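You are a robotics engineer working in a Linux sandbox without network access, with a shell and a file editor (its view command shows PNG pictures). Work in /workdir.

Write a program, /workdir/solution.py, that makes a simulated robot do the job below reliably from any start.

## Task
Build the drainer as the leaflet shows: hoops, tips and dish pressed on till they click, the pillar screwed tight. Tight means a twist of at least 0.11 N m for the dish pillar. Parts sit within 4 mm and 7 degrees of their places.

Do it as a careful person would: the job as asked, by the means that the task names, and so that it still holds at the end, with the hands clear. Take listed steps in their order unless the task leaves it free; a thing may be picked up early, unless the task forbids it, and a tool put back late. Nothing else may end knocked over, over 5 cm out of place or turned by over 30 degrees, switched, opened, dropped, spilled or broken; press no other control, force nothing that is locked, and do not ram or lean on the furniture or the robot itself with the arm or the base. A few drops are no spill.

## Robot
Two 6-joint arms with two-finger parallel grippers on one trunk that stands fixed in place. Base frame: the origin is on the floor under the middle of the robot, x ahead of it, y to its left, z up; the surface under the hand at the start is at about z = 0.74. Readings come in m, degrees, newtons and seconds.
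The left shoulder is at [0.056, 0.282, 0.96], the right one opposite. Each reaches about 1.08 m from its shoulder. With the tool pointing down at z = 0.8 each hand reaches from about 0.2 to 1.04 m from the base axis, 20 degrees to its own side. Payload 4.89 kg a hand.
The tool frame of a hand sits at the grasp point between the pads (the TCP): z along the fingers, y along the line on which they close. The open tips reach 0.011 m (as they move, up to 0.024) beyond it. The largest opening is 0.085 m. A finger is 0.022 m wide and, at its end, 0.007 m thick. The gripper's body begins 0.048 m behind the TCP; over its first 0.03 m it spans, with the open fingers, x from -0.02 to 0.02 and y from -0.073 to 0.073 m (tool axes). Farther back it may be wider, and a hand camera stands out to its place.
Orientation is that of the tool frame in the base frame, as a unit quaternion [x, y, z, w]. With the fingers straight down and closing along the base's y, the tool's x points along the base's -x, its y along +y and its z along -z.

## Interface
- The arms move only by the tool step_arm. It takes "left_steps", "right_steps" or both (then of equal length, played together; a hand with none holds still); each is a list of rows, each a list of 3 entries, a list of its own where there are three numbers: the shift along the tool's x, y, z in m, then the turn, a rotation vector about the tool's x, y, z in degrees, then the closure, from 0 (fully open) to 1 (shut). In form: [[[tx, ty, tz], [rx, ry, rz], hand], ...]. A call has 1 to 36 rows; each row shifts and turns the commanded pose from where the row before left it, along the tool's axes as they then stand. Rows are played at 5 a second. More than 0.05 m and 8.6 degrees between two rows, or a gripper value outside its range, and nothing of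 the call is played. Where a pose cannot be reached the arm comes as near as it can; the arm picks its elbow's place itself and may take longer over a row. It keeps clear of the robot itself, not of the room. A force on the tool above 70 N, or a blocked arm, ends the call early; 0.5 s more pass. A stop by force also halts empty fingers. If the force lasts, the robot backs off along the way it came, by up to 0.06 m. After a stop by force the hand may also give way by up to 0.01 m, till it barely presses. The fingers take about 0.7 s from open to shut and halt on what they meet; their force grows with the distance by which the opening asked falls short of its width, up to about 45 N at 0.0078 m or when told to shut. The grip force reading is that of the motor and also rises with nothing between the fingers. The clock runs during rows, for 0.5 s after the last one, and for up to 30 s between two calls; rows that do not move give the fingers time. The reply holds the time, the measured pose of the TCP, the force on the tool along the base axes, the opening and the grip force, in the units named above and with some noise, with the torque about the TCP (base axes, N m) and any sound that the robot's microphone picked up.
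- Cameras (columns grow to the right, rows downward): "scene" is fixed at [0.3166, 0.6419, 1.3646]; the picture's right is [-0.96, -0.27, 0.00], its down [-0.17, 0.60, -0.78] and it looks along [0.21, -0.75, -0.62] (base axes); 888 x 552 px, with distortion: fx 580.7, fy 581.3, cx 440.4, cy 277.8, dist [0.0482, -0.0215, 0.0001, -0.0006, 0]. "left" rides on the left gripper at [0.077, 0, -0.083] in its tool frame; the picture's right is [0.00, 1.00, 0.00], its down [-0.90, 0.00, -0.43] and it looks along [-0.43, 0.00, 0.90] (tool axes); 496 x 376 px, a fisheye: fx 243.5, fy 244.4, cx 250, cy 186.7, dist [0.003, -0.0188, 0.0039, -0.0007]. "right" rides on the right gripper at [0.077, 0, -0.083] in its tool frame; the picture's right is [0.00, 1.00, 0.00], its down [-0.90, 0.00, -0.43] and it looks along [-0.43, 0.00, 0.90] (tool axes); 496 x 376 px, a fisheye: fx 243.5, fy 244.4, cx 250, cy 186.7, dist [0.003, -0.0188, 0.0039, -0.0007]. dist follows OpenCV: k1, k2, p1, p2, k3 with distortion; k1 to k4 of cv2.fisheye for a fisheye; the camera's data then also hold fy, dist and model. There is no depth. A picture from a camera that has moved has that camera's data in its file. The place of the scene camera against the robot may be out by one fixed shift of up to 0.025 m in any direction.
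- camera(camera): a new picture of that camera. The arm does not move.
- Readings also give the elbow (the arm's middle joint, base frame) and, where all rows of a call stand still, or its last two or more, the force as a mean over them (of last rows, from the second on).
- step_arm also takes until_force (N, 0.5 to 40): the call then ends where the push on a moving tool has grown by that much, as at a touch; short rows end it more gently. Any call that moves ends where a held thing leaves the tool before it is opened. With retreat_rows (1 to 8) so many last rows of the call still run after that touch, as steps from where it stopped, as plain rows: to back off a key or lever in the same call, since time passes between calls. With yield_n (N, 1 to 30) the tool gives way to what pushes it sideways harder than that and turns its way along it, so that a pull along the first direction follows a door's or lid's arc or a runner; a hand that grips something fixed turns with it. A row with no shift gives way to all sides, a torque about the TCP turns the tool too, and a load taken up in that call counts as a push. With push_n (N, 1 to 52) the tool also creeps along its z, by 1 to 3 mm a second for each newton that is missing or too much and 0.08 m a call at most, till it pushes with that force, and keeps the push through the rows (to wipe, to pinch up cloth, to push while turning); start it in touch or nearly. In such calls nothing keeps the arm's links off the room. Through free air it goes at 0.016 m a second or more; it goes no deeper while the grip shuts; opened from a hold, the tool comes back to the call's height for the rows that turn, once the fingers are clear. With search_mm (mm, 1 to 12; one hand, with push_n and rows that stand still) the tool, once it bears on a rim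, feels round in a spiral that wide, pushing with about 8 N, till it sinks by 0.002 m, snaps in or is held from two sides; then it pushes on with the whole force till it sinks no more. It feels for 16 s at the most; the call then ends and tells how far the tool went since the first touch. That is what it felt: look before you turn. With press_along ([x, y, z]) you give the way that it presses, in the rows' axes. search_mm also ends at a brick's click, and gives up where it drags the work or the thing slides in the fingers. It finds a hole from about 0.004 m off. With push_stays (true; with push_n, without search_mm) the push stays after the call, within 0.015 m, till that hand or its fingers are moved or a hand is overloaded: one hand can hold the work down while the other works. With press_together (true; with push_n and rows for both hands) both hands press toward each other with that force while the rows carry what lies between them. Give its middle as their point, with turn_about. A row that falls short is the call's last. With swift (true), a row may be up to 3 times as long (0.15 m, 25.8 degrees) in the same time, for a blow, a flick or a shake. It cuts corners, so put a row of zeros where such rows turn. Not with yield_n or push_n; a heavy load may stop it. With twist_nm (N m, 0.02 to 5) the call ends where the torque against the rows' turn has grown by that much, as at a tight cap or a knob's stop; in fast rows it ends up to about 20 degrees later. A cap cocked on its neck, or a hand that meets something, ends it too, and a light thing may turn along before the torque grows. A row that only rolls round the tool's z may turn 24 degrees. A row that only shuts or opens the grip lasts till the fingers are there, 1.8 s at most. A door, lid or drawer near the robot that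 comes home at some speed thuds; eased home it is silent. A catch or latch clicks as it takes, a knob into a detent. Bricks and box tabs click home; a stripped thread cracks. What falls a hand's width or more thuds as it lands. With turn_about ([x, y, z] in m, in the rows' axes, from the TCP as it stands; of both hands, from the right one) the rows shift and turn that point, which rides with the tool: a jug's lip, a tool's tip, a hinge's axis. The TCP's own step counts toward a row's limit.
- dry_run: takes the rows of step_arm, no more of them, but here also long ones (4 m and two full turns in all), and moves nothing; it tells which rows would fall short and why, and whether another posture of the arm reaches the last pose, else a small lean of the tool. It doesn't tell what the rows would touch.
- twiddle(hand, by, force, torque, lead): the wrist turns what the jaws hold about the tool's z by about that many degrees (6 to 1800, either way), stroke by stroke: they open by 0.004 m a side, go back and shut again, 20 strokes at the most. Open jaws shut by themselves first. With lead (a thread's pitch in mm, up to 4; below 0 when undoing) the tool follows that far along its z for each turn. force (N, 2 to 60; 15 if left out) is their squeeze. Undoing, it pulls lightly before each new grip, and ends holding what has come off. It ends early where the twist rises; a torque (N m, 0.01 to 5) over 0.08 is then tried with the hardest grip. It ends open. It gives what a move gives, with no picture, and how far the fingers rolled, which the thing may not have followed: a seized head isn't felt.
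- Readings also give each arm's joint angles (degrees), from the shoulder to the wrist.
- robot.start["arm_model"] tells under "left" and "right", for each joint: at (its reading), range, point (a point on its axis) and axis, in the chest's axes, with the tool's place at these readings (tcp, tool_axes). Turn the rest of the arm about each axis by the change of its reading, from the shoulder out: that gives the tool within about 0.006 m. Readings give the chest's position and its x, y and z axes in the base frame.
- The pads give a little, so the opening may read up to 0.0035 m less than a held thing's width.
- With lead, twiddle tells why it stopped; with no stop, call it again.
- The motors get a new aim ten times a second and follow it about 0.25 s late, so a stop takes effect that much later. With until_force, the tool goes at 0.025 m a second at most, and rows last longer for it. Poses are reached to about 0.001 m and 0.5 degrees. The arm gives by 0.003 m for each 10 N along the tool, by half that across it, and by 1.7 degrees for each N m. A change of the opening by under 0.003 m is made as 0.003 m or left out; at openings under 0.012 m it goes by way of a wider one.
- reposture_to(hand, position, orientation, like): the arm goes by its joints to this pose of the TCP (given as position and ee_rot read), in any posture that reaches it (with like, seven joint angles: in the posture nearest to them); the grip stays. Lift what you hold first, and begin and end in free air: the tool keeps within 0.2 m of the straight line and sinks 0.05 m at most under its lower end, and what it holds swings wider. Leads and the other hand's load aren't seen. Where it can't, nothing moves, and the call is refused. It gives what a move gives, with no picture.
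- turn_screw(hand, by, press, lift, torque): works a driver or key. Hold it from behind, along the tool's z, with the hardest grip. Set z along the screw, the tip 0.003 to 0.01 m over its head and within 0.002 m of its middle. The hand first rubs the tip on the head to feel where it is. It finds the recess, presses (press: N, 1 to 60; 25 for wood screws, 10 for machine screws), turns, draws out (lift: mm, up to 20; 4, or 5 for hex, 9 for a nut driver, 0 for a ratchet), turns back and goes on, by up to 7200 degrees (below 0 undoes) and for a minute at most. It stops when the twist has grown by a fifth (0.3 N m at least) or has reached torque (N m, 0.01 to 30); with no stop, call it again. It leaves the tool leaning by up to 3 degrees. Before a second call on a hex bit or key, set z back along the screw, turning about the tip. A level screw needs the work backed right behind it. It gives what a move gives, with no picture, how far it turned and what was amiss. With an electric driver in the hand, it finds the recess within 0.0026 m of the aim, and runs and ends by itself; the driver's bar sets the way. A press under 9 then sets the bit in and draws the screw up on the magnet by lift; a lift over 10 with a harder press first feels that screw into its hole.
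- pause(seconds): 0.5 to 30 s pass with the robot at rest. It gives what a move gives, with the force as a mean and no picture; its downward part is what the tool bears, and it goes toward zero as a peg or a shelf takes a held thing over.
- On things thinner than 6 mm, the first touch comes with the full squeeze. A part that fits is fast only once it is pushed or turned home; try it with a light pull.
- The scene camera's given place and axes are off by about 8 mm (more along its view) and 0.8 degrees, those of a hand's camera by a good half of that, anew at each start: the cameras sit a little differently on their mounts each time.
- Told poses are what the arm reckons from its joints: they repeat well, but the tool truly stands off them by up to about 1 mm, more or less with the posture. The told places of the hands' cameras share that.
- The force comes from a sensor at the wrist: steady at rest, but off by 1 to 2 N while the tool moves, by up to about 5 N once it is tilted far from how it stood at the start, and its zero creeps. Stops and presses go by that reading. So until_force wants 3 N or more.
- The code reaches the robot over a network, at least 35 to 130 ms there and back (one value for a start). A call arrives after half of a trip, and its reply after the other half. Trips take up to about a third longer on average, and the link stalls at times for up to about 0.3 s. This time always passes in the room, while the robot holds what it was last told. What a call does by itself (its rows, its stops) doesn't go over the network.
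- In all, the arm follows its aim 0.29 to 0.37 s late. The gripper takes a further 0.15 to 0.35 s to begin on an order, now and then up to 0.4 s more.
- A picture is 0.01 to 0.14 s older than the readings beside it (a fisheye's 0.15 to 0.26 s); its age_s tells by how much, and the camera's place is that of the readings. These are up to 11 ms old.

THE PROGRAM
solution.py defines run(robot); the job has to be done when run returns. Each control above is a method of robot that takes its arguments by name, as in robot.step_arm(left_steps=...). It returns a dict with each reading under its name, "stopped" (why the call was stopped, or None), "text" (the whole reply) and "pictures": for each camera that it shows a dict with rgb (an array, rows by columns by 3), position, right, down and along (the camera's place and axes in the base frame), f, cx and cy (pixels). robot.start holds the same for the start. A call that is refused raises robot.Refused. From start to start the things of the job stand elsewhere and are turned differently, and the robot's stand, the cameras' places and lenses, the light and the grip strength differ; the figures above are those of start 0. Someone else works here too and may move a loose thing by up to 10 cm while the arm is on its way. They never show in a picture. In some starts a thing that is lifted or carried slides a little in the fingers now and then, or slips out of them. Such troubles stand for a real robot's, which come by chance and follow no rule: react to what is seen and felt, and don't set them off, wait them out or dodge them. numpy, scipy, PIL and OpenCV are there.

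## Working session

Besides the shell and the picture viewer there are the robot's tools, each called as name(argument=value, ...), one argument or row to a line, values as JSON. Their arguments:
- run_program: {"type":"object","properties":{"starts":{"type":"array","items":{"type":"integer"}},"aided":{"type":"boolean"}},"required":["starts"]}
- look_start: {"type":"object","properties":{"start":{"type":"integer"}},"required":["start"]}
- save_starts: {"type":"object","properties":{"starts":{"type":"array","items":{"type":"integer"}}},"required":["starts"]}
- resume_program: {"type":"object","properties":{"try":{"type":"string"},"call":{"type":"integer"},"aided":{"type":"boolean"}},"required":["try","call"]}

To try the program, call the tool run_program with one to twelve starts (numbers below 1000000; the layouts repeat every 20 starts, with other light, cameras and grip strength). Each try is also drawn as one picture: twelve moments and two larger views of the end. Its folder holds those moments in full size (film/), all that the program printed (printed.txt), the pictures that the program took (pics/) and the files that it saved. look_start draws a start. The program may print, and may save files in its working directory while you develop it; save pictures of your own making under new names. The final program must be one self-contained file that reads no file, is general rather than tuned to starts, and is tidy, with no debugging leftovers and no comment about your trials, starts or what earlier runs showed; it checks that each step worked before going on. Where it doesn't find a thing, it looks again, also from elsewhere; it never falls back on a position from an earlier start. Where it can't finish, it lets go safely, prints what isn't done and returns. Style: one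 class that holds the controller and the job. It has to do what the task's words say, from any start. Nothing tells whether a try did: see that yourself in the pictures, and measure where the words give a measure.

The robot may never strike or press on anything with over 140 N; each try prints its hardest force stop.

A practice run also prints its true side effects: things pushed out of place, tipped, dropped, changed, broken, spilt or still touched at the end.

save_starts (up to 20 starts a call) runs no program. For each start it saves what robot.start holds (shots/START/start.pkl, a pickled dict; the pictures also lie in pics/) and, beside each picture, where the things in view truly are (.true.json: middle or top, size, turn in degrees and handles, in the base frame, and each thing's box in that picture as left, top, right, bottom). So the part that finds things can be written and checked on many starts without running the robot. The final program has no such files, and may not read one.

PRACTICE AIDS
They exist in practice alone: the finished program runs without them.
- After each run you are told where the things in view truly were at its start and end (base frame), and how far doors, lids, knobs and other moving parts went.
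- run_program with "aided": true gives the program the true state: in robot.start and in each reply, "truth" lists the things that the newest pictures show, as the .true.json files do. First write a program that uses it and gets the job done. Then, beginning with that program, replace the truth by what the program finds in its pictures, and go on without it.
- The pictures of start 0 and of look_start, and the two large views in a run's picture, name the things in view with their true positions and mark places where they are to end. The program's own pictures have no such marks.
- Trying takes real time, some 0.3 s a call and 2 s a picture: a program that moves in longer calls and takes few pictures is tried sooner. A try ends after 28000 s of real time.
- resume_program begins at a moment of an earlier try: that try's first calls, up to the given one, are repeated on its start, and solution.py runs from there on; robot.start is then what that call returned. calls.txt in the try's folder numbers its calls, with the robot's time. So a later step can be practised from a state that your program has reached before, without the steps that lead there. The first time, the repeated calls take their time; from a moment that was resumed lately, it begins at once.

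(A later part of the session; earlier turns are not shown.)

```bash
cd /workdir/dev; sed -n 1,330p p5*.py
```

```text
# ---------------------------------------------------------------- the robot and its job

SIDE = {"left": 1, "right": -1}
SURVEY = [(-0.19, 0.40, 0), (0.02, 0.44, 0), (0.08, 0.30, -90), (0.08, 0.10, 90), (-0.19, 0.12, 0)]
SEARCH = [(ahead, aside) for ahead in (-0.17, 0.1) for aside in (-0.3, -0.1, 0.1, 0.3)]
ABOVE_PARTS = TABLE + 0.105
CLICKING = ("hoop", "dish", "tip")
TIGHT = 0.16
MOST_MISHAPS = 30


class Builder:
    """Drives the two arms through the steps of the leaflet."""

    def __init__(self, robot):
        self.robot, self.pose, self.reading, self.clicked = robot, {}, None, False
        self.take_reading(robot.start)
        self.arms = {hand: measure_arm(robot.start, hand) for hand in HANDS}
        self.cameras = {hand: Record(place=inverse(self.pose[hand]) @ told_pose(robot.start["pictures"][hand]),
                                     mount=np.eye(4), neutral=0.0) for hand in HANDS}
        self.closure, self.hand = dict.fromkeys(HANDS, 0.0), "left"
        self.tray = Record(kind="tray", shape=TRAY, pose=None)
        self.parts, self.doubts, self.ground, self.held = [], [], None, None
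        self.sites = self.list_sites()

    def list_sites(self):
        """The places to fill, in the leaflet's order.

        A part meets its host at the height entry over its seat, and has found its way in below the height within."""
        tray = Record(part=self.tray)

        def site(kind, host, at, height, entry, within):
            return Record(kind=kind, host=host, pose=shift(*np.multiply([*at, height], MM)),
                          entry=entry * MM, within=within * MM, part=None)

        hoops = [site("hoop", tray, at, TRAY_FLOOR, 6, 3.3) for at in SLOTS[::-1]]
        cup, pillar = site("cup", tray, CUP_SEAT, TRAY_FLOOR, 10, 3), site("pillar", tray, STUD, TRAY_FLOOR, 12.4, 8.5)
        pegs = [site("peg", tray, at, TRAY_FLOOR, 16, 3) for at in PINS[::-1]]
        return [*hoops, cup, site("divider", cup, (0, 0), 3.5, 76, 3.5), pillar, site("dish", pillar, (0, 0), 54, 10.5, 4),
                *pegs, *[site("tip", peg, (0, 0), 84.5, 10, 4.5) for peg in pegs]]

    # ------------------------------------------------------------ moving

    def take_reading(self, reply):
        self.reading = reply
        self.clicked |= any(sound in str(reply.get("heard")) for sound in ("snap", "click"))
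        for hand in HANDS:
            self.pose[hand] = shift(*reply[hand + "_position"])
            self.pose[hand][:3, :3] = Rotation.from_quat(reply[hand + "_ee_rot"]).as_matrix()

    @property
    def tool(self):
        """The pose of the hand in use."""
        return self.pose[self.hand]

    @property
    def opening(self):
        return self.reading[self.hand + "_gripper_width"]

    def still(self, count):
        return [[[0, 0, 0], [0, 0, 0], self.closure[self.hand]]] * count

    def rows(self, stops, stride):
        """Rows that lead through these poses, with a halt at each."""
        arm, pose, rows = self.arms[self.hand], self.tool, []
        for stop in stops:
            angle = 8 * gap(pose, between(arm, pose, stop, [1 / 8])[0])[1]
            count = int(max(gap(pose, stop)[0] / stride, angle / 8)) + 1
            for following in between(arm, pose, stop, np.arange(1, count + 1) / count):
                step, pose = inverse(pose) @ following, following
                rows.append([step[:3, 3].tolist(), rotation_vector(step).tolist(), self.closure[self.hand]])
            rows += self.still(1)
        return rows

    def play(self, rows, **options):
        """Plays the rows; returns why they were stopped, if they were."""
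        for first in range(0, len(rows), 36):
            self.take_reading(self.robot.step_arm(**{self.hand + "_steps": rows[first:first + 36]}, **options))
            stopped = self.reading["stopped"]
            if self.held and ("left the tool" in str(stopped) or self.opening < max(self.held.way.width - 0.006, 0.001)):
                held, self.held = self.held, None
                self.forget(held.part)
                raise RuntimeError(f"the {held.part.kind} slipped out of the fingers")
            if stopped:
                return stopped
        return None

    def move(self, *stops, within=0.002):
        """Moves through free air, and makes sure that the hand is there."""
        for attempt in range(3):
            stopped = self.play(self.rows(stops[-1:] if attempt else stops, 0.03 if self.held else 0.045) + self.still(1))
            if stopped:
                raise RuntimeError(f"the {self.hand} arm was stopped: {stopped}")
            distance, angle = gap(self.tool, stops[-1])
            if distance < within and angle < 0.5 + 400 * within:
                return
            print("   move off", round(distance / MM, 2), round(angle, 2))  #dev
        if distance > 0.004 or angle > 2:
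            raise RuntimeError(f"the {self.hand} arm falls short of its aim")

    def headroom(self, land, pose, opening):
        """The least height at which the hand, in this pose and with what it holds, clears the terrain."""
        points = np.vstack([apply(pose, hand_at(opening).points), wrist_points(self.arms[self.hand], pose)])
        if self.held:
            points = np.vstack([points, apply(pose @ self.held.pose, self.held.part.shape.edges[:, :3])])
        return pose[2, 3] + max(depths(land, points)[-1] + 0.02, -1 if self.held else ABOVE_PARTS - points[:, 2].min())

    def travel(self, goal, opening=None):
        """Goes up, across and down to a pose, high enough to clear everything."""
        arm, start, height = self.arms[self.hand], self.tool, max(self.tool[2, 3], goal[2, 3])
        if self.ground:
            land, widest = self.terrain(self.held and self.held.part), max(self.opening, opening or 0)
            way = between(arm, start, goal, np.linspace(0, 1, 40))
            height = min(max(self.headroom(land, pose, widest) for pose in way), 1.05)
        up, down = ([drawn_in(arm, at_height(pose, height))] * int(height - pose[2, 3] > 0.002) for pose in (start, goal))
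        if opening is not None:
            if up:
                self.move(up.pop(), within=0.01)
            self.closure[self.hand] = 1 - min(opening, FULLY_OPEN) / FULLY_OPEN
        self.move(*up, *down, goal, within=0.004)

    def feel(self, stops, force):
        """Moves slowly through the poses; tells whether a push of this force ended it. It leaves no load on the hand."""
        if self.play(self.rows(stops, 0.005 if force < 10 else 0.003), until_force=force):
            return True
        lag = (self.tool - stops[-1])[:3, 3]
        if np.linalg.norm(lag) > 0.0015:
            self.play(self.rows([shift(*lag) @ self.tool], 0.01))
        return False

    def push(self, force):
        """Pushes straight down with a force."""
        return self.feel([shift(z=-0.006 - 0.0005 * force) @ self.tool], force)

    def grip(self, opening):
        self.closure[self.hand] = float(np.clip(1 - opening / FULLY_OPEN, 0, 1))
        self.play(self.still(1))

    def parked(self, hand):
        return gap(self.pose[hand], self.parking(hand))[0] < 0.02

    def parking(self, hand):
        return pointing_down(0.40, SIDE[hand] * 0.58, 1.05)

    def use(self, hand):
        """Takes the other hand out of the way."""
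        self.hand = HANDS[hand == "left"]
        if not self.parked(self.hand):
            self.travel(self.parking(self.hand), FULLY_OPEN)
        self.hand = hand

    # ------------------------------------------------------------ looking

    def view_of(self, hand, reply):
        return make_view(reply["pictures"][hand], self.cameras[hand], self.pose[hand], self.reading[hand + "_gripper_width"])

    def look(self):
        view = self.view_of(self.hand, self.robot.camera(camera=self.hand))
        self.pose[self.hand] = view.tool
        return view

    def look_from(self, hand, poses):
        """Views from those of the poses that this hand reaches, or from higher up where things are in the way."""
        self.use(hand)
        views, land = [], self.ground and self.terrain()
        for pose in poses:
            if land:
                pose = at_height(pose, max(pose[2, 3], min(self.headroom(land, pose, FULLY_OPEN), 1.05)))
            if strain(self.arms[hand], shift(z=-0.1) @ pose) < np.inf:
                self.travel(pose, FULLY_OPEN)
                views.append(self.look())
        return views

    def look_round(self, place):
        """Views of a place on the table from five sides."""
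        hand = self.hand if abs(place[1]) < 0.15 else HANDS[int(place[1] < 0)]
        ahead = heading(place - self.arms[hand].base[:2])
        way = np.copysign(1, ahead - yaw_of(self.pose[hand]))
        return self.look_from(hand, [shift(*place, 0.93) @ turn(z=ahead + way * yaw) @ pointing_down(-0.04, 0, 0)
                                     for yaw in (-136, -68, 0, 68, 136)])

    def things(self, *without):
        return [(thing.shape, thing.pose) for thing in [self.tray, *self.parts]
                if not any(thing is other for other in without)]

    def terrain(self, *without):
        return terrain(self.ground, self.things(*without))

    def forget(self, part):
        self.parts = [other for other in self.parts if other is not part]

    def missing(self):
        counts = {kind: spec.count - sum(part.kind == kind for part in self.parts) for kind, spec in KINDS.items()}
        return {kind: count for kind, count in counts.items() if count}

    def set_up(self):
        """Finds the tray, calibrates the cameras on it, and looks over the table."""
        found = find_tray([self.view_of(hand, self.robot.start) for hand in HANDS])
        print("tray", found and (found.pose[:3, 3].round(3), round(found.quality, 2)))  #dev
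        views = []
        for hand in HANDS[::-1]:
            if not found or found.quality < 0.45:
                found = find_tray(self.look_from(hand, [pointing_down(0.45, y, 1.05) for y in (-0.1, 0, 0.1)]))
            if not found or found.quality < 0.2:
                raise RuntimeError("the tray is not to be seen")
            x, y, side = *found.pose[:2, 3], SIDE[hand]
            wide = self.look_from(hand, [pointing_down(x + ahead, y + side * aside, 1.02, side * yaw)
                                         for ahead, aside, yaw in SURVEY])
            near = self.look_from(hand, [pointing_down(x - 0.03, y, 0.90, side * yaw) for yaw in (110, 55, 0, -55, -110)])
            self.move(pointing_down(x - 0.09, y + side * 0.1, 1.05), within=0.01)
            result = calibrate(levelled(found.pose), near + wide[-1:])
            print("calibrated", hand, (result.mount[:3, 3] / MM).round(1), result.tray[:3, 3].round(4), round(result.quality, 2))  #dev
            if result.quality < 0.4:
                raise RuntimeError("the tray is not seen well enough")
            camera, self.tray.pose = self.cameras[hand], result.tray
            camera.mount, camera.neutral = result.mount, neutral_warmth(result.tray, near)
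            for view in wide + near:
                view.pose, view.neutral = view.told @ camera.mount, camera.neutral
            views += wide + near[2:3]
        middle = self.tray.pose[:2, 3]
        self.discover(views, middle + (-0.31, -0.42), middle + (0.33, 0.52))
        self.map_ground(views)
        if self.missing():
            self.search(middle)
            self.map_ground(views)

    def map_ground(self, views):
        low, places = self.tray.pose[:2, 3] - (0.27, 0.55), np.array([pose[:2, 3] for _, pose in self.things()])
        self.ground = Record(low=low - CELL, heights=fixtures(views, low, low + (0.69, 1.2), self.things()),
                             used=(places.min(0), places.max(0)))

    def discover(self, views, low, high):
        """Adds the missing parts that the views show between two corners of the table."""
        for part in identify(views, self.missing(), low, high, self.things(), self.ground):
            self.parts.append(Record(kind=part.kind, shape=KINDS[part.kind].shape, pose=part.pose, site=None,
                                     sure=False, fetched=False))
            print("  part", part.kind, part.pose[:3, 3].round(3), round(part.quality, 2), "tilt", round(np.degrees(np.arccos(part.pose[2, 2].clip(-1, 1)))))  #dev

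    def look_again(self, place):
        """Finds out anew how the tray and the loose parts lie round a place."""
        views = self.look_round(place)
        if np.linalg.norm(self.tray.pose[:2, 3] - place) < 0.25 and not self.track_tray(views):
            found = find_tray(views, [(part.shape, inverse(self.tray.pose) @ part.pose) for part in self.parts if part.site])
            if found and found.quality > 0.4:
                self.put_tray(found.pose)
                self.track_tray(views)
        for part in [part for part in self.parts if not part.site]:
            distance = np.linalg.norm(part.pose[:2, 3] - place)
            if distance < 0.1 and not standing(part.pose):
                self.forget(part)
            elif distance < 0.2 and not self.confirm(part, best_views(views, part.shape, part.pose, 4)):
                self.forget(part)
        self.discover(views, place - 0.2, place + 0.2)
        for part in self.parts:
            part.sure = np.linalg.norm(part.pose[:2, 3] - place) < 0.2

    def search(self, place):
        """Looks round a place, and then farther and farther from it till no part is missing."""
        others = sorted(self.tray.pose[:2, 3] + SEARCH, key=lambda other: np.linalg.norm(other - place))
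        for spot in [place, *others]:
            print("search", spot.round(3), self.missing())  #dev
            self.look_again(spot)
            if not self.missing():
                return
        raise LookupError("not to be found: " + ", ".join(self.missing()))

    def confirm(self, part, views):
        """Refines where a loose part rests; tells whether it is there."""
        found = fit(part.shape, part.pose, views, freedom(part.kind, part.pose, 0.004), others=self.things(part),
                    colours=WHOLE if self.on_tray(part) else COLOURS)
        print("   confirm", part.kind, round(found.quality, 2), round(found.seen), ((found.pose - part.pose)[:3, 3] / MM).round(1))  #dev
        if found.quality > KINDS[part.kind].convincing:
            part.pose = found.pose
        return found.quality > KINDS[part.kind].convincing

    def load(self):
        """What the hand holds, as a list of (shape, pose) pairs."""
        return [(self.held.part.shape, self.tool @ self.held.pose)] if self.held else []

    def put_tray(self, pose):
        change = levelled(pose) @ inverse(self.tray.pose)
        for thing in [self.tray] + [part for part in self.parts if part.site]:
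            thing.pose = change @ thing.pose

    def track_tray(self, views):
        """Refines the tray's pose, and so that of the parts on it; tells whether the tray is there."""
        others = self.things(self.tray, self.held and self.held.part) + self.load()
        found = fit(TRAY, self.tray.pose, views, [0.003, 0.003, 0.001, 0.15, 0.15, 1], others=others)
        print("   tray", round(found.quality, 2), round(found.seen), found.seen and (found.step * ([1000] * 3 + [1] * 3)).round(2))  #dev
        if found.quality > 0.4:
            self.put_tray(found.pose)
        return found.quality > 0.4

    # ------------------------------------------------------------ planning

    def plan(self, part, ways, goals, hands=HANDS):
        """The hand, the grasp and the goal that leave the most room; its cost is infinite if no hand reaches."""
        land, best, starts, known = self.terrain(part), Record(part=part, cost=np.inf), [], {}
        for way in ways if goals else ():
            tool, put = part.pose @ way.pose, goals[0] @ way.pose
            if put[2, 2] < -0.3 and lowest(put, way.width) > TABLE + FINGER_GAP:
                cost = way.cost + slant(put) + (0 if self.held else crowding(land, tool, way))
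                starts += [(cost + arm_cost(land, self.arms[hand], tool) + 0.3 * self.parked(hand)
                            + abs(posture(self.arms[hand], tool).yaw) / 500, hand, way)
                           for hand in hands if cost < np.inf]
        for first, hand, way in sorted(starts, key=lambda start: start[0])[:48]:
            arm, start = self.arms[hand], part.pose @ way.pose
            for goal in goals if first < best.cost else ():
                end = goal @ way.pose
                key = hand, way.opening, end.round(4).tobytes()
                if key not in known:
                    known[key] = putting(land, arm, end, way) - slant(end), posture(arm, end).yaw
                total = (first + known[key][0] + np.linalg.norm((end - start)[:2, 3])
                         + abs(known[key][1] - posture(arm, start).yaw) / 400)
                if total < best.cost:
                    best = Record(part=part, hand=hand, way=way, goal=goal, cost=total)
        return best

    def free_places(self, part, attitude):
        """Poses on the table with room all round, the nearer ones first."""
        land = self.terrain(part)
        room = ndimage.distance_transform_edt(land.heights[..., 0] <= TABLE)[::10, ::10] * GROUND
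        places = land.low + np.moveaxis(np.indices(room.shape), 0, -1) * 10 * GROUND
        low, high = self.ground.used
        room *= ((places > low + 0.02) & (places < high - 0.02)).all(-1)
        merit = np.minimum(room, 0.09) - 0.05 * np.linalg.norm(places - part.pose[:2, 3], axis=-1)
        spots = []
        for k in np.argsort(-merit, axis=None)[:np.count_nonzero(room > 0.03)]:
```

```bash
cd /workdir/dev; sed -n 331,620p p5*.py; cat rec.py inj.py
```

```text
            place = places.reshape(-1, 2)[k]
            if len(spots) < 8 and all(np.linalg.norm(place - spot) > 0.045 for spot in spots):
                spots.append(place)
        poses = [shift(*spot, TABLE) @ turn(z=yaw) @ attitude for spot in spots for yaw in range(0, 360, 30)]
        return [pose for pose in poses if depths(land, apply(pose, skin(part.shape)))[3] < 0]

    def plan_to_stand(self, part):
        """How to stand a part on a free place, or else how to lay it where there is room for that."""
        land, ways = self.terrain(part), pinches(part)
        if part.pose[2, 2] > 0.5:
            ways += [way for lean in (0, -25, 25) for way in grasps(part.kind, lean)]
        direct = self.plan(part, ways, self.free_places(part, np.eye(4)))
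        if direct.cost < 5:
            return direct
        attitude = lying_down(part)
        lying = Record(kind=part.kind, shape=part.shape, pose=shift(z=TABLE) @ attitude)
        leaning = [way for way in pinches(lying) if lowest(lying.pose @ way.pose, way.width) > TABLE + FINGER_GAP
                   and lowest(way.pose, way.width) > FINGER_GAP]
        leaning = sorted(leaning, key=lambda way: way.cost + slant(way.pose) + slant(attitude @ way.pose))[:6]

        def hardship(goal):
            return min((way.cost + slant(way.pose) + putting(land, arm, goal @ way.pose, way)
                        for arm in self.arms.values() for way in leaning), default=np.inf)

        aside = self.plan(part, ways, sorted(self.free_places(part, attitude), key=hardship)[:16])
        print("   direct", round(direct.cost, 1), "aside", round(aside.cost, 1), aside.cost < np.inf and round(hardship(aside.goal), 1))  #dev
        return aside if aside.cost < np.inf and aside.cost + hardship(aside.goal) + 1 < direct.cost else direct

    # ------------------------------------------------------------ handling

    def approach(self, plan, height):
        """The pose over this height from which the hand goes along its fingers to the planned grasp."""
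        return drawn_in(self.arms[plan.hand], backed(plan.part.pose @ plan.way.pose, plan.way.opening, height))

    def pick(self, plan):
        part, way = plan.part, plan.way
        print("pick", part.kind, plan.hand, part.pose[:3, 3].round(3), "yaw", round(yaw_of(part.pose @ way.pose)), "to", round(yaw_of(plan.goal @ way.pose)), "lean", round(np.degrees(np.arccos(-(part.pose @ way.pose)[2, 2].clip(-1, 1)))), round(np.degrees(np.arccos(-(plan.goal @ way.pose)[2, 2].clip(-1, 1)))), "w", round(way.width / MM), round(way.opening / MM), round(way.slack / MM, 1), "cost", round(plan.cost, 1), "t", self.reading["time_s"])  #dev
        self.use(plan.hand)
        self.travel(self.approach(plan, max(top_of(part) + 0.012, ABOVE_PARTS)), way.opening)
        sure, part.sure = part.sure, False
        if not self.confirm(part, [self.look()]) and not sure:
            raise RuntimeError(f"the {part.kind} is not where it was")
        grasp = part.pose @ way.pose
        above = self.approach(plan, max(top_of(part) + 0.012, ABOVE_PARTS * (leans(grasp) or self.on_tray(part))))
        if gap(self.tool, above)[0] > 0.012 or np.linalg.norm((self.tool - above)[:2, 3]) > 0.0015:
            self.move(above)
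        if self.feel([grasp], 6) and (self.tool - grasp)[2, 3] > way.slack:
            raise RuntimeError(f"the fingers met something beside the {part.kind}")
        self.grip(way.width - 0.009)
        if not max(way.width - 0.005, 0.001) < self.opening < way.width + 0.003:
            print("   opening", self.opening)  #dev
            self.grip(way.opening)
            raise RuntimeError(f"the fingers missed the {part.kind}")
        view = self.look()
        found = fit(part.shape, inverse(view.tool) @ part.pose, [view], [0.0015, 0.001, 0.0005, 0.3, 0.3, 1.0],
                    others=self.things(part), frames=[view.tool])
        print("   held", round(found.quality, 2), round(found.seen), found.seen and (found.step * ([1000] * 3 + [1] * 3)).round(1), self.opening, ((self.tool - grasp)[:3, 3] / MM).round(1))  #dev
        self.held = Record(part=part, way=way, pose=found.pose, view=view)

    def lift_out(self):
        """Lifts the held part gently from where it lies, in case it is caught."""
        for way in (UP, -self.tool[:3, 2]):
            if not self.feel([drawn_in(self.arms[self.hand], shift(*0.04 * way) @ self.tool)], 7):
                return
        kind = self.held.part.kind
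        self.let_go()
        raise RuntimeError(f"the {kind} is caught")

    def carry(self, goal):
        """Takes the held part to a pose, and looks there whether it has slid in the fingers."""
        held = self.held
        self.travel(goal @ inverse(held.pose))
        view = self.look()
        if slide(held.part.shape, held.pose, held.view, view).any(): print("   SLID", slide(held.part.shape, held.pose, held.view, view) / MM)  #dev
        held.pose, held.view = shift(*slide(held.part.shape, held.pose, held.view, view)) @ held.pose, view
        return view

    def let_go(self):
        held, self.held = self.held, None
        held.part.pose = self.tool @ held.pose
        self.grip(held.way.opening)
        self.move(backed(self.tool @ shift(z=-0.02), held.way.opening, top_of(held.part) + 0.012), within=0.003)

    def set_down(self, goal):
        part = self.held.part
        self.carry(shift(z=0.016) @ goal)
        self.feel([shift(z=-0.005) @ goal @ inverse(self.held.pose)], 3)
        print("   put", ((self.tool @ self.held.pose - goal)[:3, 3] / MM).round(1))  #dev
        self.let_go()
        part.pose = shift(*(part.pose - goal)[:2, 3]) @ goal

    def seat(self, site, pose):
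        """The pose of a part that is home at a site, turned as near to this pose as it fits."""
        seat, symmetry = site.host.part.pose @ site.pose, KINDS[site.kind].symmetry or 1
        return seat @ turn(z=symmetry * round(heading((inverse(seat) @ pose)[:3, 0]) / symmetry))

    def at_site(self, part, site):
        """Whether a part has found its way into a site."""
        seat = self.seat(site, part.pose)
        off = (part.pose - seat)[:3, 3]
        return np.linalg.norm(off[:2]) < 0.0025 and off[2] < site.within and gap(part.pose, seat)[1] < 6

    def bring(self, site, goal):
        """Carries the held part over its site and lowers it in."""
        part, host = self.held.part, site.host.part
        view = self.carry(shift(z=site.entry + 0.016) @ goal)
        if not self.track_tray([view]):
            raise RuntimeError("the tray is not where it was")
        if host.kind in ("cup", "peg"):
            found = fit(host.shape, host.pose, [view], [0.0005, 0.0005, 0, 0, 0, 1.0 * (host.kind == "cup")],
                        ((4, 2.5), (2, 2)), self.things(host, part) + self.load())
            print("   host", round(found.quality, 2), round(found.seen), found.seen and (found.step * ([1000] * 3 + [1] * 3)).round(2))  #dev
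            host.pose = found.pose
        home = self.seat(site, goal) @ inverse(self.held.pose)

        def height():
            if getattr(self, "told", 0) != self.robot.n: self.told = self.robot.n; print("   height", ((self.tool - home)[:3, 3] / MM).round(1), self.reading[self.hand + "_force"], self.clicked)  #dev
            return (self.tool - home)[2, 3]

        self.move(shift(z=site.entry + 0.009) @ home, within=0.0012)
        self.feel([shift(z=-0.003) @ home], 5)
        within = site.within + max(height() - site.entry, 0)
        if height() > within:
            self.feel([shift(z=-0.008) @ home], 11)
        if height() > within and not self.clicked:
            self.play(self.still(5), push_n=10, search_mm=3)
        if height() > within and not self.clicked:
            raise RuntimeError(f"the {part.kind} does not go in")

    def touch_top(self, part):
        """Sets the shut fingers on a part's middle; returns how far over the part's foot they meet it."""
        self.grip(0)
        top = shift(*part.pose[:3, 3]) @ pointing_down(0, 0, finger_reach(0), yaw_of(self.tool))
        self.move(shift(z=KINDS[part.kind].height + 0.012) @ top, within=0.0015)
        self.feel([top], 4)
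        print("   touched", part.kind, round((self.tool - top)[2, 3] / MM, 1))  #dev
        return (self.tool - top)[2, 3]

    def fasten(self, site):
        """Presses or screws the held part home as its kind asks, and lets go of it."""
        part = self.held.part
        if site.kind in CLICKING and not self.clicked:
            self.push(24)
            print("   pushed", self.clicked, self.reading[self.hand + "_force"])  #dev
        if site.kind == "pillar":
            self.screw()
        self.let_go()
        part.pose, clear = self.seat(site, part.pose), self.tool[2, 3] + 0.01
        if site.kind == "pillar" or site.kind in CLICKING and not self.clicked:
            proud = self.touch_top(part) - KINDS[site.kind].height
            for force in (32, 52):
                if site.kind in CLICKING and not self.clicked:
                    self.play(self.still(8), push_n=force)
                    print("   pressed", force, self.clicked, round((self.tool[2, 3] - finger_reach(0) - part.pose[2, 3]) / MM, 1))  #dev
            self.move(at_height(self.tool, clear), within=0.003)
            if site.kind == "pillar" and abs(proud) > 0.003:
                raise RuntimeError("the pillar is not down on the tray")

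    def shows_home(self, part, site, views):
        """Whether the views show a part at its site."""
        self.track_tray(views)
        found = fit(part.shape, self.seat(site, part.pose), views, [0.0005, 0.0005, 0.002, 0.5, 0.5, 0.5],
                    others=self.things(part))
        print("   seated", round(found.quality, 2), round(found.seen), found.seen and (found.step * ([1000] * 3 + [1] * 3)).round(2))  #dev
        return found.quality > (0.45 if site.kind in CLICKING else 0.25)

    def screw(self):
        """Turns the pillar on till the twist shows that it is tight."""
        for _ in range(4):
            self.take_reading(self.robot.twiddle(hand=self.hand, by=1200, force=25, torque=TIGHT, lead=1.6))
            if "twist" in str(self.reading["stopped"]):
                return
        self.let_go()
        raise RuntimeError("the pillar does not get tight")

    # ------------------------------------------------------------ the job

    def on_tray(self, part):
        points = apply(inverse(self.tray.pose) @ part.pose, part.shape.corners)
        return (np.abs(points[:, :2]) < TRAY.corners[:, :2].max(0)).all(1).any()

    def fill(self, site, plan, landed=False):
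        """Puts a part in at a site, unless it has landed there already, fastens it and checks it."""
        part = plan.part
        self.pick(plan)
        if not landed:
            self.clicked = False
            self.bring(site, plan.goal)
        self.fasten(site)
        if site.kind in CLICKING and not self.clicked:
            if not landed:
                raise RuntimeError(f"the {site.kind} did not click")
            print(f"A {site.kind} is pressed down with the full force, but no click was heard.")
        if not (site.kind == "pillar" or self.shows_home(part, site, [self.look()])
                or self.shows_home(part, site, self.look_round(part.pose[:2, 3]))):
            raise RuntimeError(f"the {site.kind} is not to be seen at its place")
        part.pose, part.site, site.part, self.clicked = self.seat(site, part.pose), site, part, False

    def rearrange(self, plan):
        """Takes a part to a free place on the table."""
        self.pick(plan)
        self.lift_out()
        self.set_down(plan.goal)
        plan.part.fetched = upright(plan.goal)

    def next_step(self):
        """Fills the next site, or gets a part ready for it."""
        sites = [site for site in self.sites if not site.part]
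        site, kind, loose = sites[0], sites[0].kind, [part for part in self.parts if not part.site]
        for other, part in product(sites, loose):
            if other.kind == part.kind == kind and self.at_site(part, other):
                plan = self.plan(part, grasps(kind), [part.pose])
                if plan.cost < np.inf:
                    return self.fill(other, plan, landed=True)
        strays = [part for part in loose if self.on_tray(part) or part.kind == kind and not standing(part.pose)]
        aside = cheapest(map(self.plan_to_stand, strays))
        if aside.cost < BLOCKED:
            return self.rearrange(aside)
        ready = [part for part in loose if part.kind == kind and standing(part.pose)]
        goals = [site.host.part.pose @ site.pose @ turn(z=yaw) for yaw in range(0, 360, KINDS[kind].symmetry or 15)]
        direct = cheapest(self.plan(part, grasps(kind), goals) for part in ready)
        if direct.cost >= BLOCKED:
            aside = cheapest([aside, *[self.plan_to_stand(part) for part in ready if not part.fetched]])
        if min(aside.cost, direct.cost) == np.inf:
            raise RuntimeError(f"no hand can get at a {kind}")
        return self.rearrange(aside) if aside.cost < direct.cost else self.fill(site, direct)

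    def free_hand(self):
        """Draws the hand back from where it is, and stands what it holds on the table."""
        if not self.held:
            self.move(drawn_in(self.arms[self.hand], backed(self.tool, self.opening, ABOVE_PARTS)), within=0.01)
            return
        part = self.held.part
        self.move(shift(z=0.03) @ self.tool, within=0.004)
        part.pose = self.tool @ self.held.pose
        way = Record(**{**vars(self.held.way), "pose": inverse(self.held.pose)})
        plan = cheapest(self.plan(part, [way], self.free_places(part, attitude), [self.hand])
                        for attitude in (np.eye(4), lying_down(part)))
        if plan.cost == np.inf:
            raise RuntimeError(f"there is no place to put the {part.kind} down")
        self.set_down(plan.goal)

    def work(self):
        """Clears up after any mishap, and then goes on with the leaflet to its end."""
        if not self.ground:
            self.set_up()
        if self.doubts:
            self.checkpoint()  #dev
            self.free_hand()
        while self.doubts:
            self.search(self.doubts[-1])
            self.doubts.pop()
        while not all(site.part for site in self.sites):
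            self.checkpoint()  #dev
            self.next_step()

    def build(self):
        for _ in range(MOST_MISHAPS):
            try:
                self.work()
                break
            except LookupError as loss:
                print("Giving up:", loss)
                break
            except (RuntimeError, self.robot.Refused) as mishap:
                print("Mishap:", mishap)
                if self.give_up(mishap): break  #dev
                place = apply(self.tool, [0, 0, 0.03])[:2]
                if self.ground and all(np.linalg.norm(place - doubt) > 0.08 for doubt in self.doubts):
                    self.doubts.append(place)
        self.checkpoint()  #dev
        for hand in HANDS:
            self.use(hand)
        undone = [site.kind for site in self.sites if not site.part]
        print("Not done: " + ", ".join(undone) if undone else "The drainer is built.")


def run(robot):
    Builder(robot).build()


import pickle as _pickle, time as _time, builtins as _b, traceback as _tb, os as _os, glob as _glob
np.set_printoptions(suppress=True, linewidth=200)
_out = open('log.txt', 'w')
def print(*a, **k): _b.print(*a, file=_out, flush=True)
class _Rec:
    def __init__(s, r):
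        s.r = r; s.start = r.start; s.Refused = r.Refused; s.n = 0; s.f = open('log.pkl', 'wb')
        _pickle.dump(r.start, s.f)
    def __getattr__(s, name):
        def f(**kw):
            try:
                out = getattr(s.r, name)(**kw)
            except s.r.Refused as e:
                print('      REFUSED', name, e); raise
            s.n += 1
            keep = {k: v for k, v in out.items() if k != 'pictures'}
            keep['pictures'] = {c: {k: (v if k != 'rgb' else cv2.imencode('.png', v)[1]) for k, v in p.items()} for c, p in out.get('pictures', {}).items()}
            _pickle.dump((name, kw, keep), s.f); s.f.flush()
            ex = [l for l in out['text'].split('\n') if not l.startswith(('left_', 'right_', 'left joints', 'right joints', 'chest', 'time_s', 'taken'))]
            ex = [l[:90] for l in ex if 'as much as was asked' not in l]
            if ex or name == 'twiddle':
                print('      #%d' % s.n, name, {k: v for k, v in kw.items() if 'steps' not in k}, out.get('time_s'), ex)
            return out
        return f
class _P(_pickle.Pickler):
    def persistent_id(s, o):
        if o is TRAY: return 'tray'
        if isinstance(o, Record) and hasattr(o, 'solids'): return [k for k in SHAPES if SHAPES[k] is o][0]
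class _U(_pickle.Unpickler):
    def persistent_load(s, k): return TRAY if k == 'tray' else SHAPES[k]
def _checkpoint(self):
    n = self.robot.n
    with open('state_%d.pkl' % n, 'wb') as f: _P(f).dump({k: v for k, v in self.__dict__.items() if k != 'robot'})
    print('== checkpoint', n)
Builder.checkpoint = _checkpoint
def _give_up(self, mishap):
    _b.print(self.robot.n, str(mishap)[:60])
    self.n_mishaps = getattr(self, 'n_mishaps', 0) + 1
    return 'not to be found' in str(mishap) or self.n_mishaps > getattr(Builder, "most", 7)
Builder.give_up = _give_up
_search = Builder.search
def _skip(self, place):
    try: _search(self, place)
    except LookupError as e:
        _b.print(self.robot.n, e); print('SKIP', e)
        for kind, n in self.missing().items():
            KINDS[kind].count -= n
            gone = [s for s in self.sites if s.kind == kind and not s.part][-(6 if kind == 'hoop' else n):]
            self.sites = [s for s in self.sites if not any(s is g or s.host is g for g in gone)]
Builder.search = _skip
def run(robot):
    r = _Rec(robot); t = _time.time(); c = _time.process_time()
    try:
        if robot.start['time_s'] > 0:
            b = Builder.__new__(Builder)
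            for path in open('/workdir/dev/resume.txt').read().split():
                d = _U(open(path, 'rb')).load()
                if abs(d['reading']['time_s'] - robot.start['time_s']) < 3 and np.allclose(d['reading']['left_position'] + d['reading']['right_position'], robot.start['left_position'] + robot.start['right_position'], atol=0.004):
                    b.__dict__.update(d); r.n = int(path.split('_')[-1][:-4]); print('resumed', path); break
            b.robot = r; b.take_reading(robot.start)
            if '_patch' in globals(): _patch(b)
        else:
            b = Builder(r)
        b.build()
    except Exception:
        print(_tb.format_exc()); _b.print(_tb.format_exc()[-200:])
    _b.print('END', ''.join(s.kind[0] for s in b.sites if s.part), 'mishaps', getattr(b, 'n_mishaps', 0))
    _b.print('real %.0f s, cpu %.0f s, calls %d, %d MB' % (_time.time() - t, _time.process_time() - c, r.n, __import__('resource').getrusage(0).ru_maxrss // 1024))


# test harness: lets go of hoops on the way, to practise the recovery; only the hoops are built
Builder.most = 12
_sites, _play, _bring = Builder.list_sites, Builder.play, Builder.bring
Builder.list_sites = lambda self: _sites(self)[:6]
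def _bring2(self, site, goal):
    if not hasattr(self, 'rng'): self.rng, self.dropped = np.random.default_rng(int(abs(self.tray.pose[0, 3]) * 1e6)), set()
    k = [s is site for s in self.sites].index(True)
    self.inject = k not in self.dropped and len(self.dropped) < 4 and self.rng.random() < 0.7
    if self.inject: self.dropped.add(k)
    _bring(self, site, goal)
def _play2(self, rows, **options):
    if getattr(self, 'inject', False) and self.held:
        self.inject = False
        k = int(self.rng.uniform(2, len(rows) - 4)); rows = [list(r) for r in rows[:min(k + 4, 36)]]
        for r in rows[k:]: r[2] = 0.6
        self.take_reading(self.robot.step_arm(**{self.hand + '_steps': rows})); self.closure[self.hand] = 0.6
        held, self.held = self.held, None; self.forget(held.part)
        raise RuntimeError('test drop')
    return _play(self, rows, **options)
Builder.bring, Builder.play = _bring2, _play2
```

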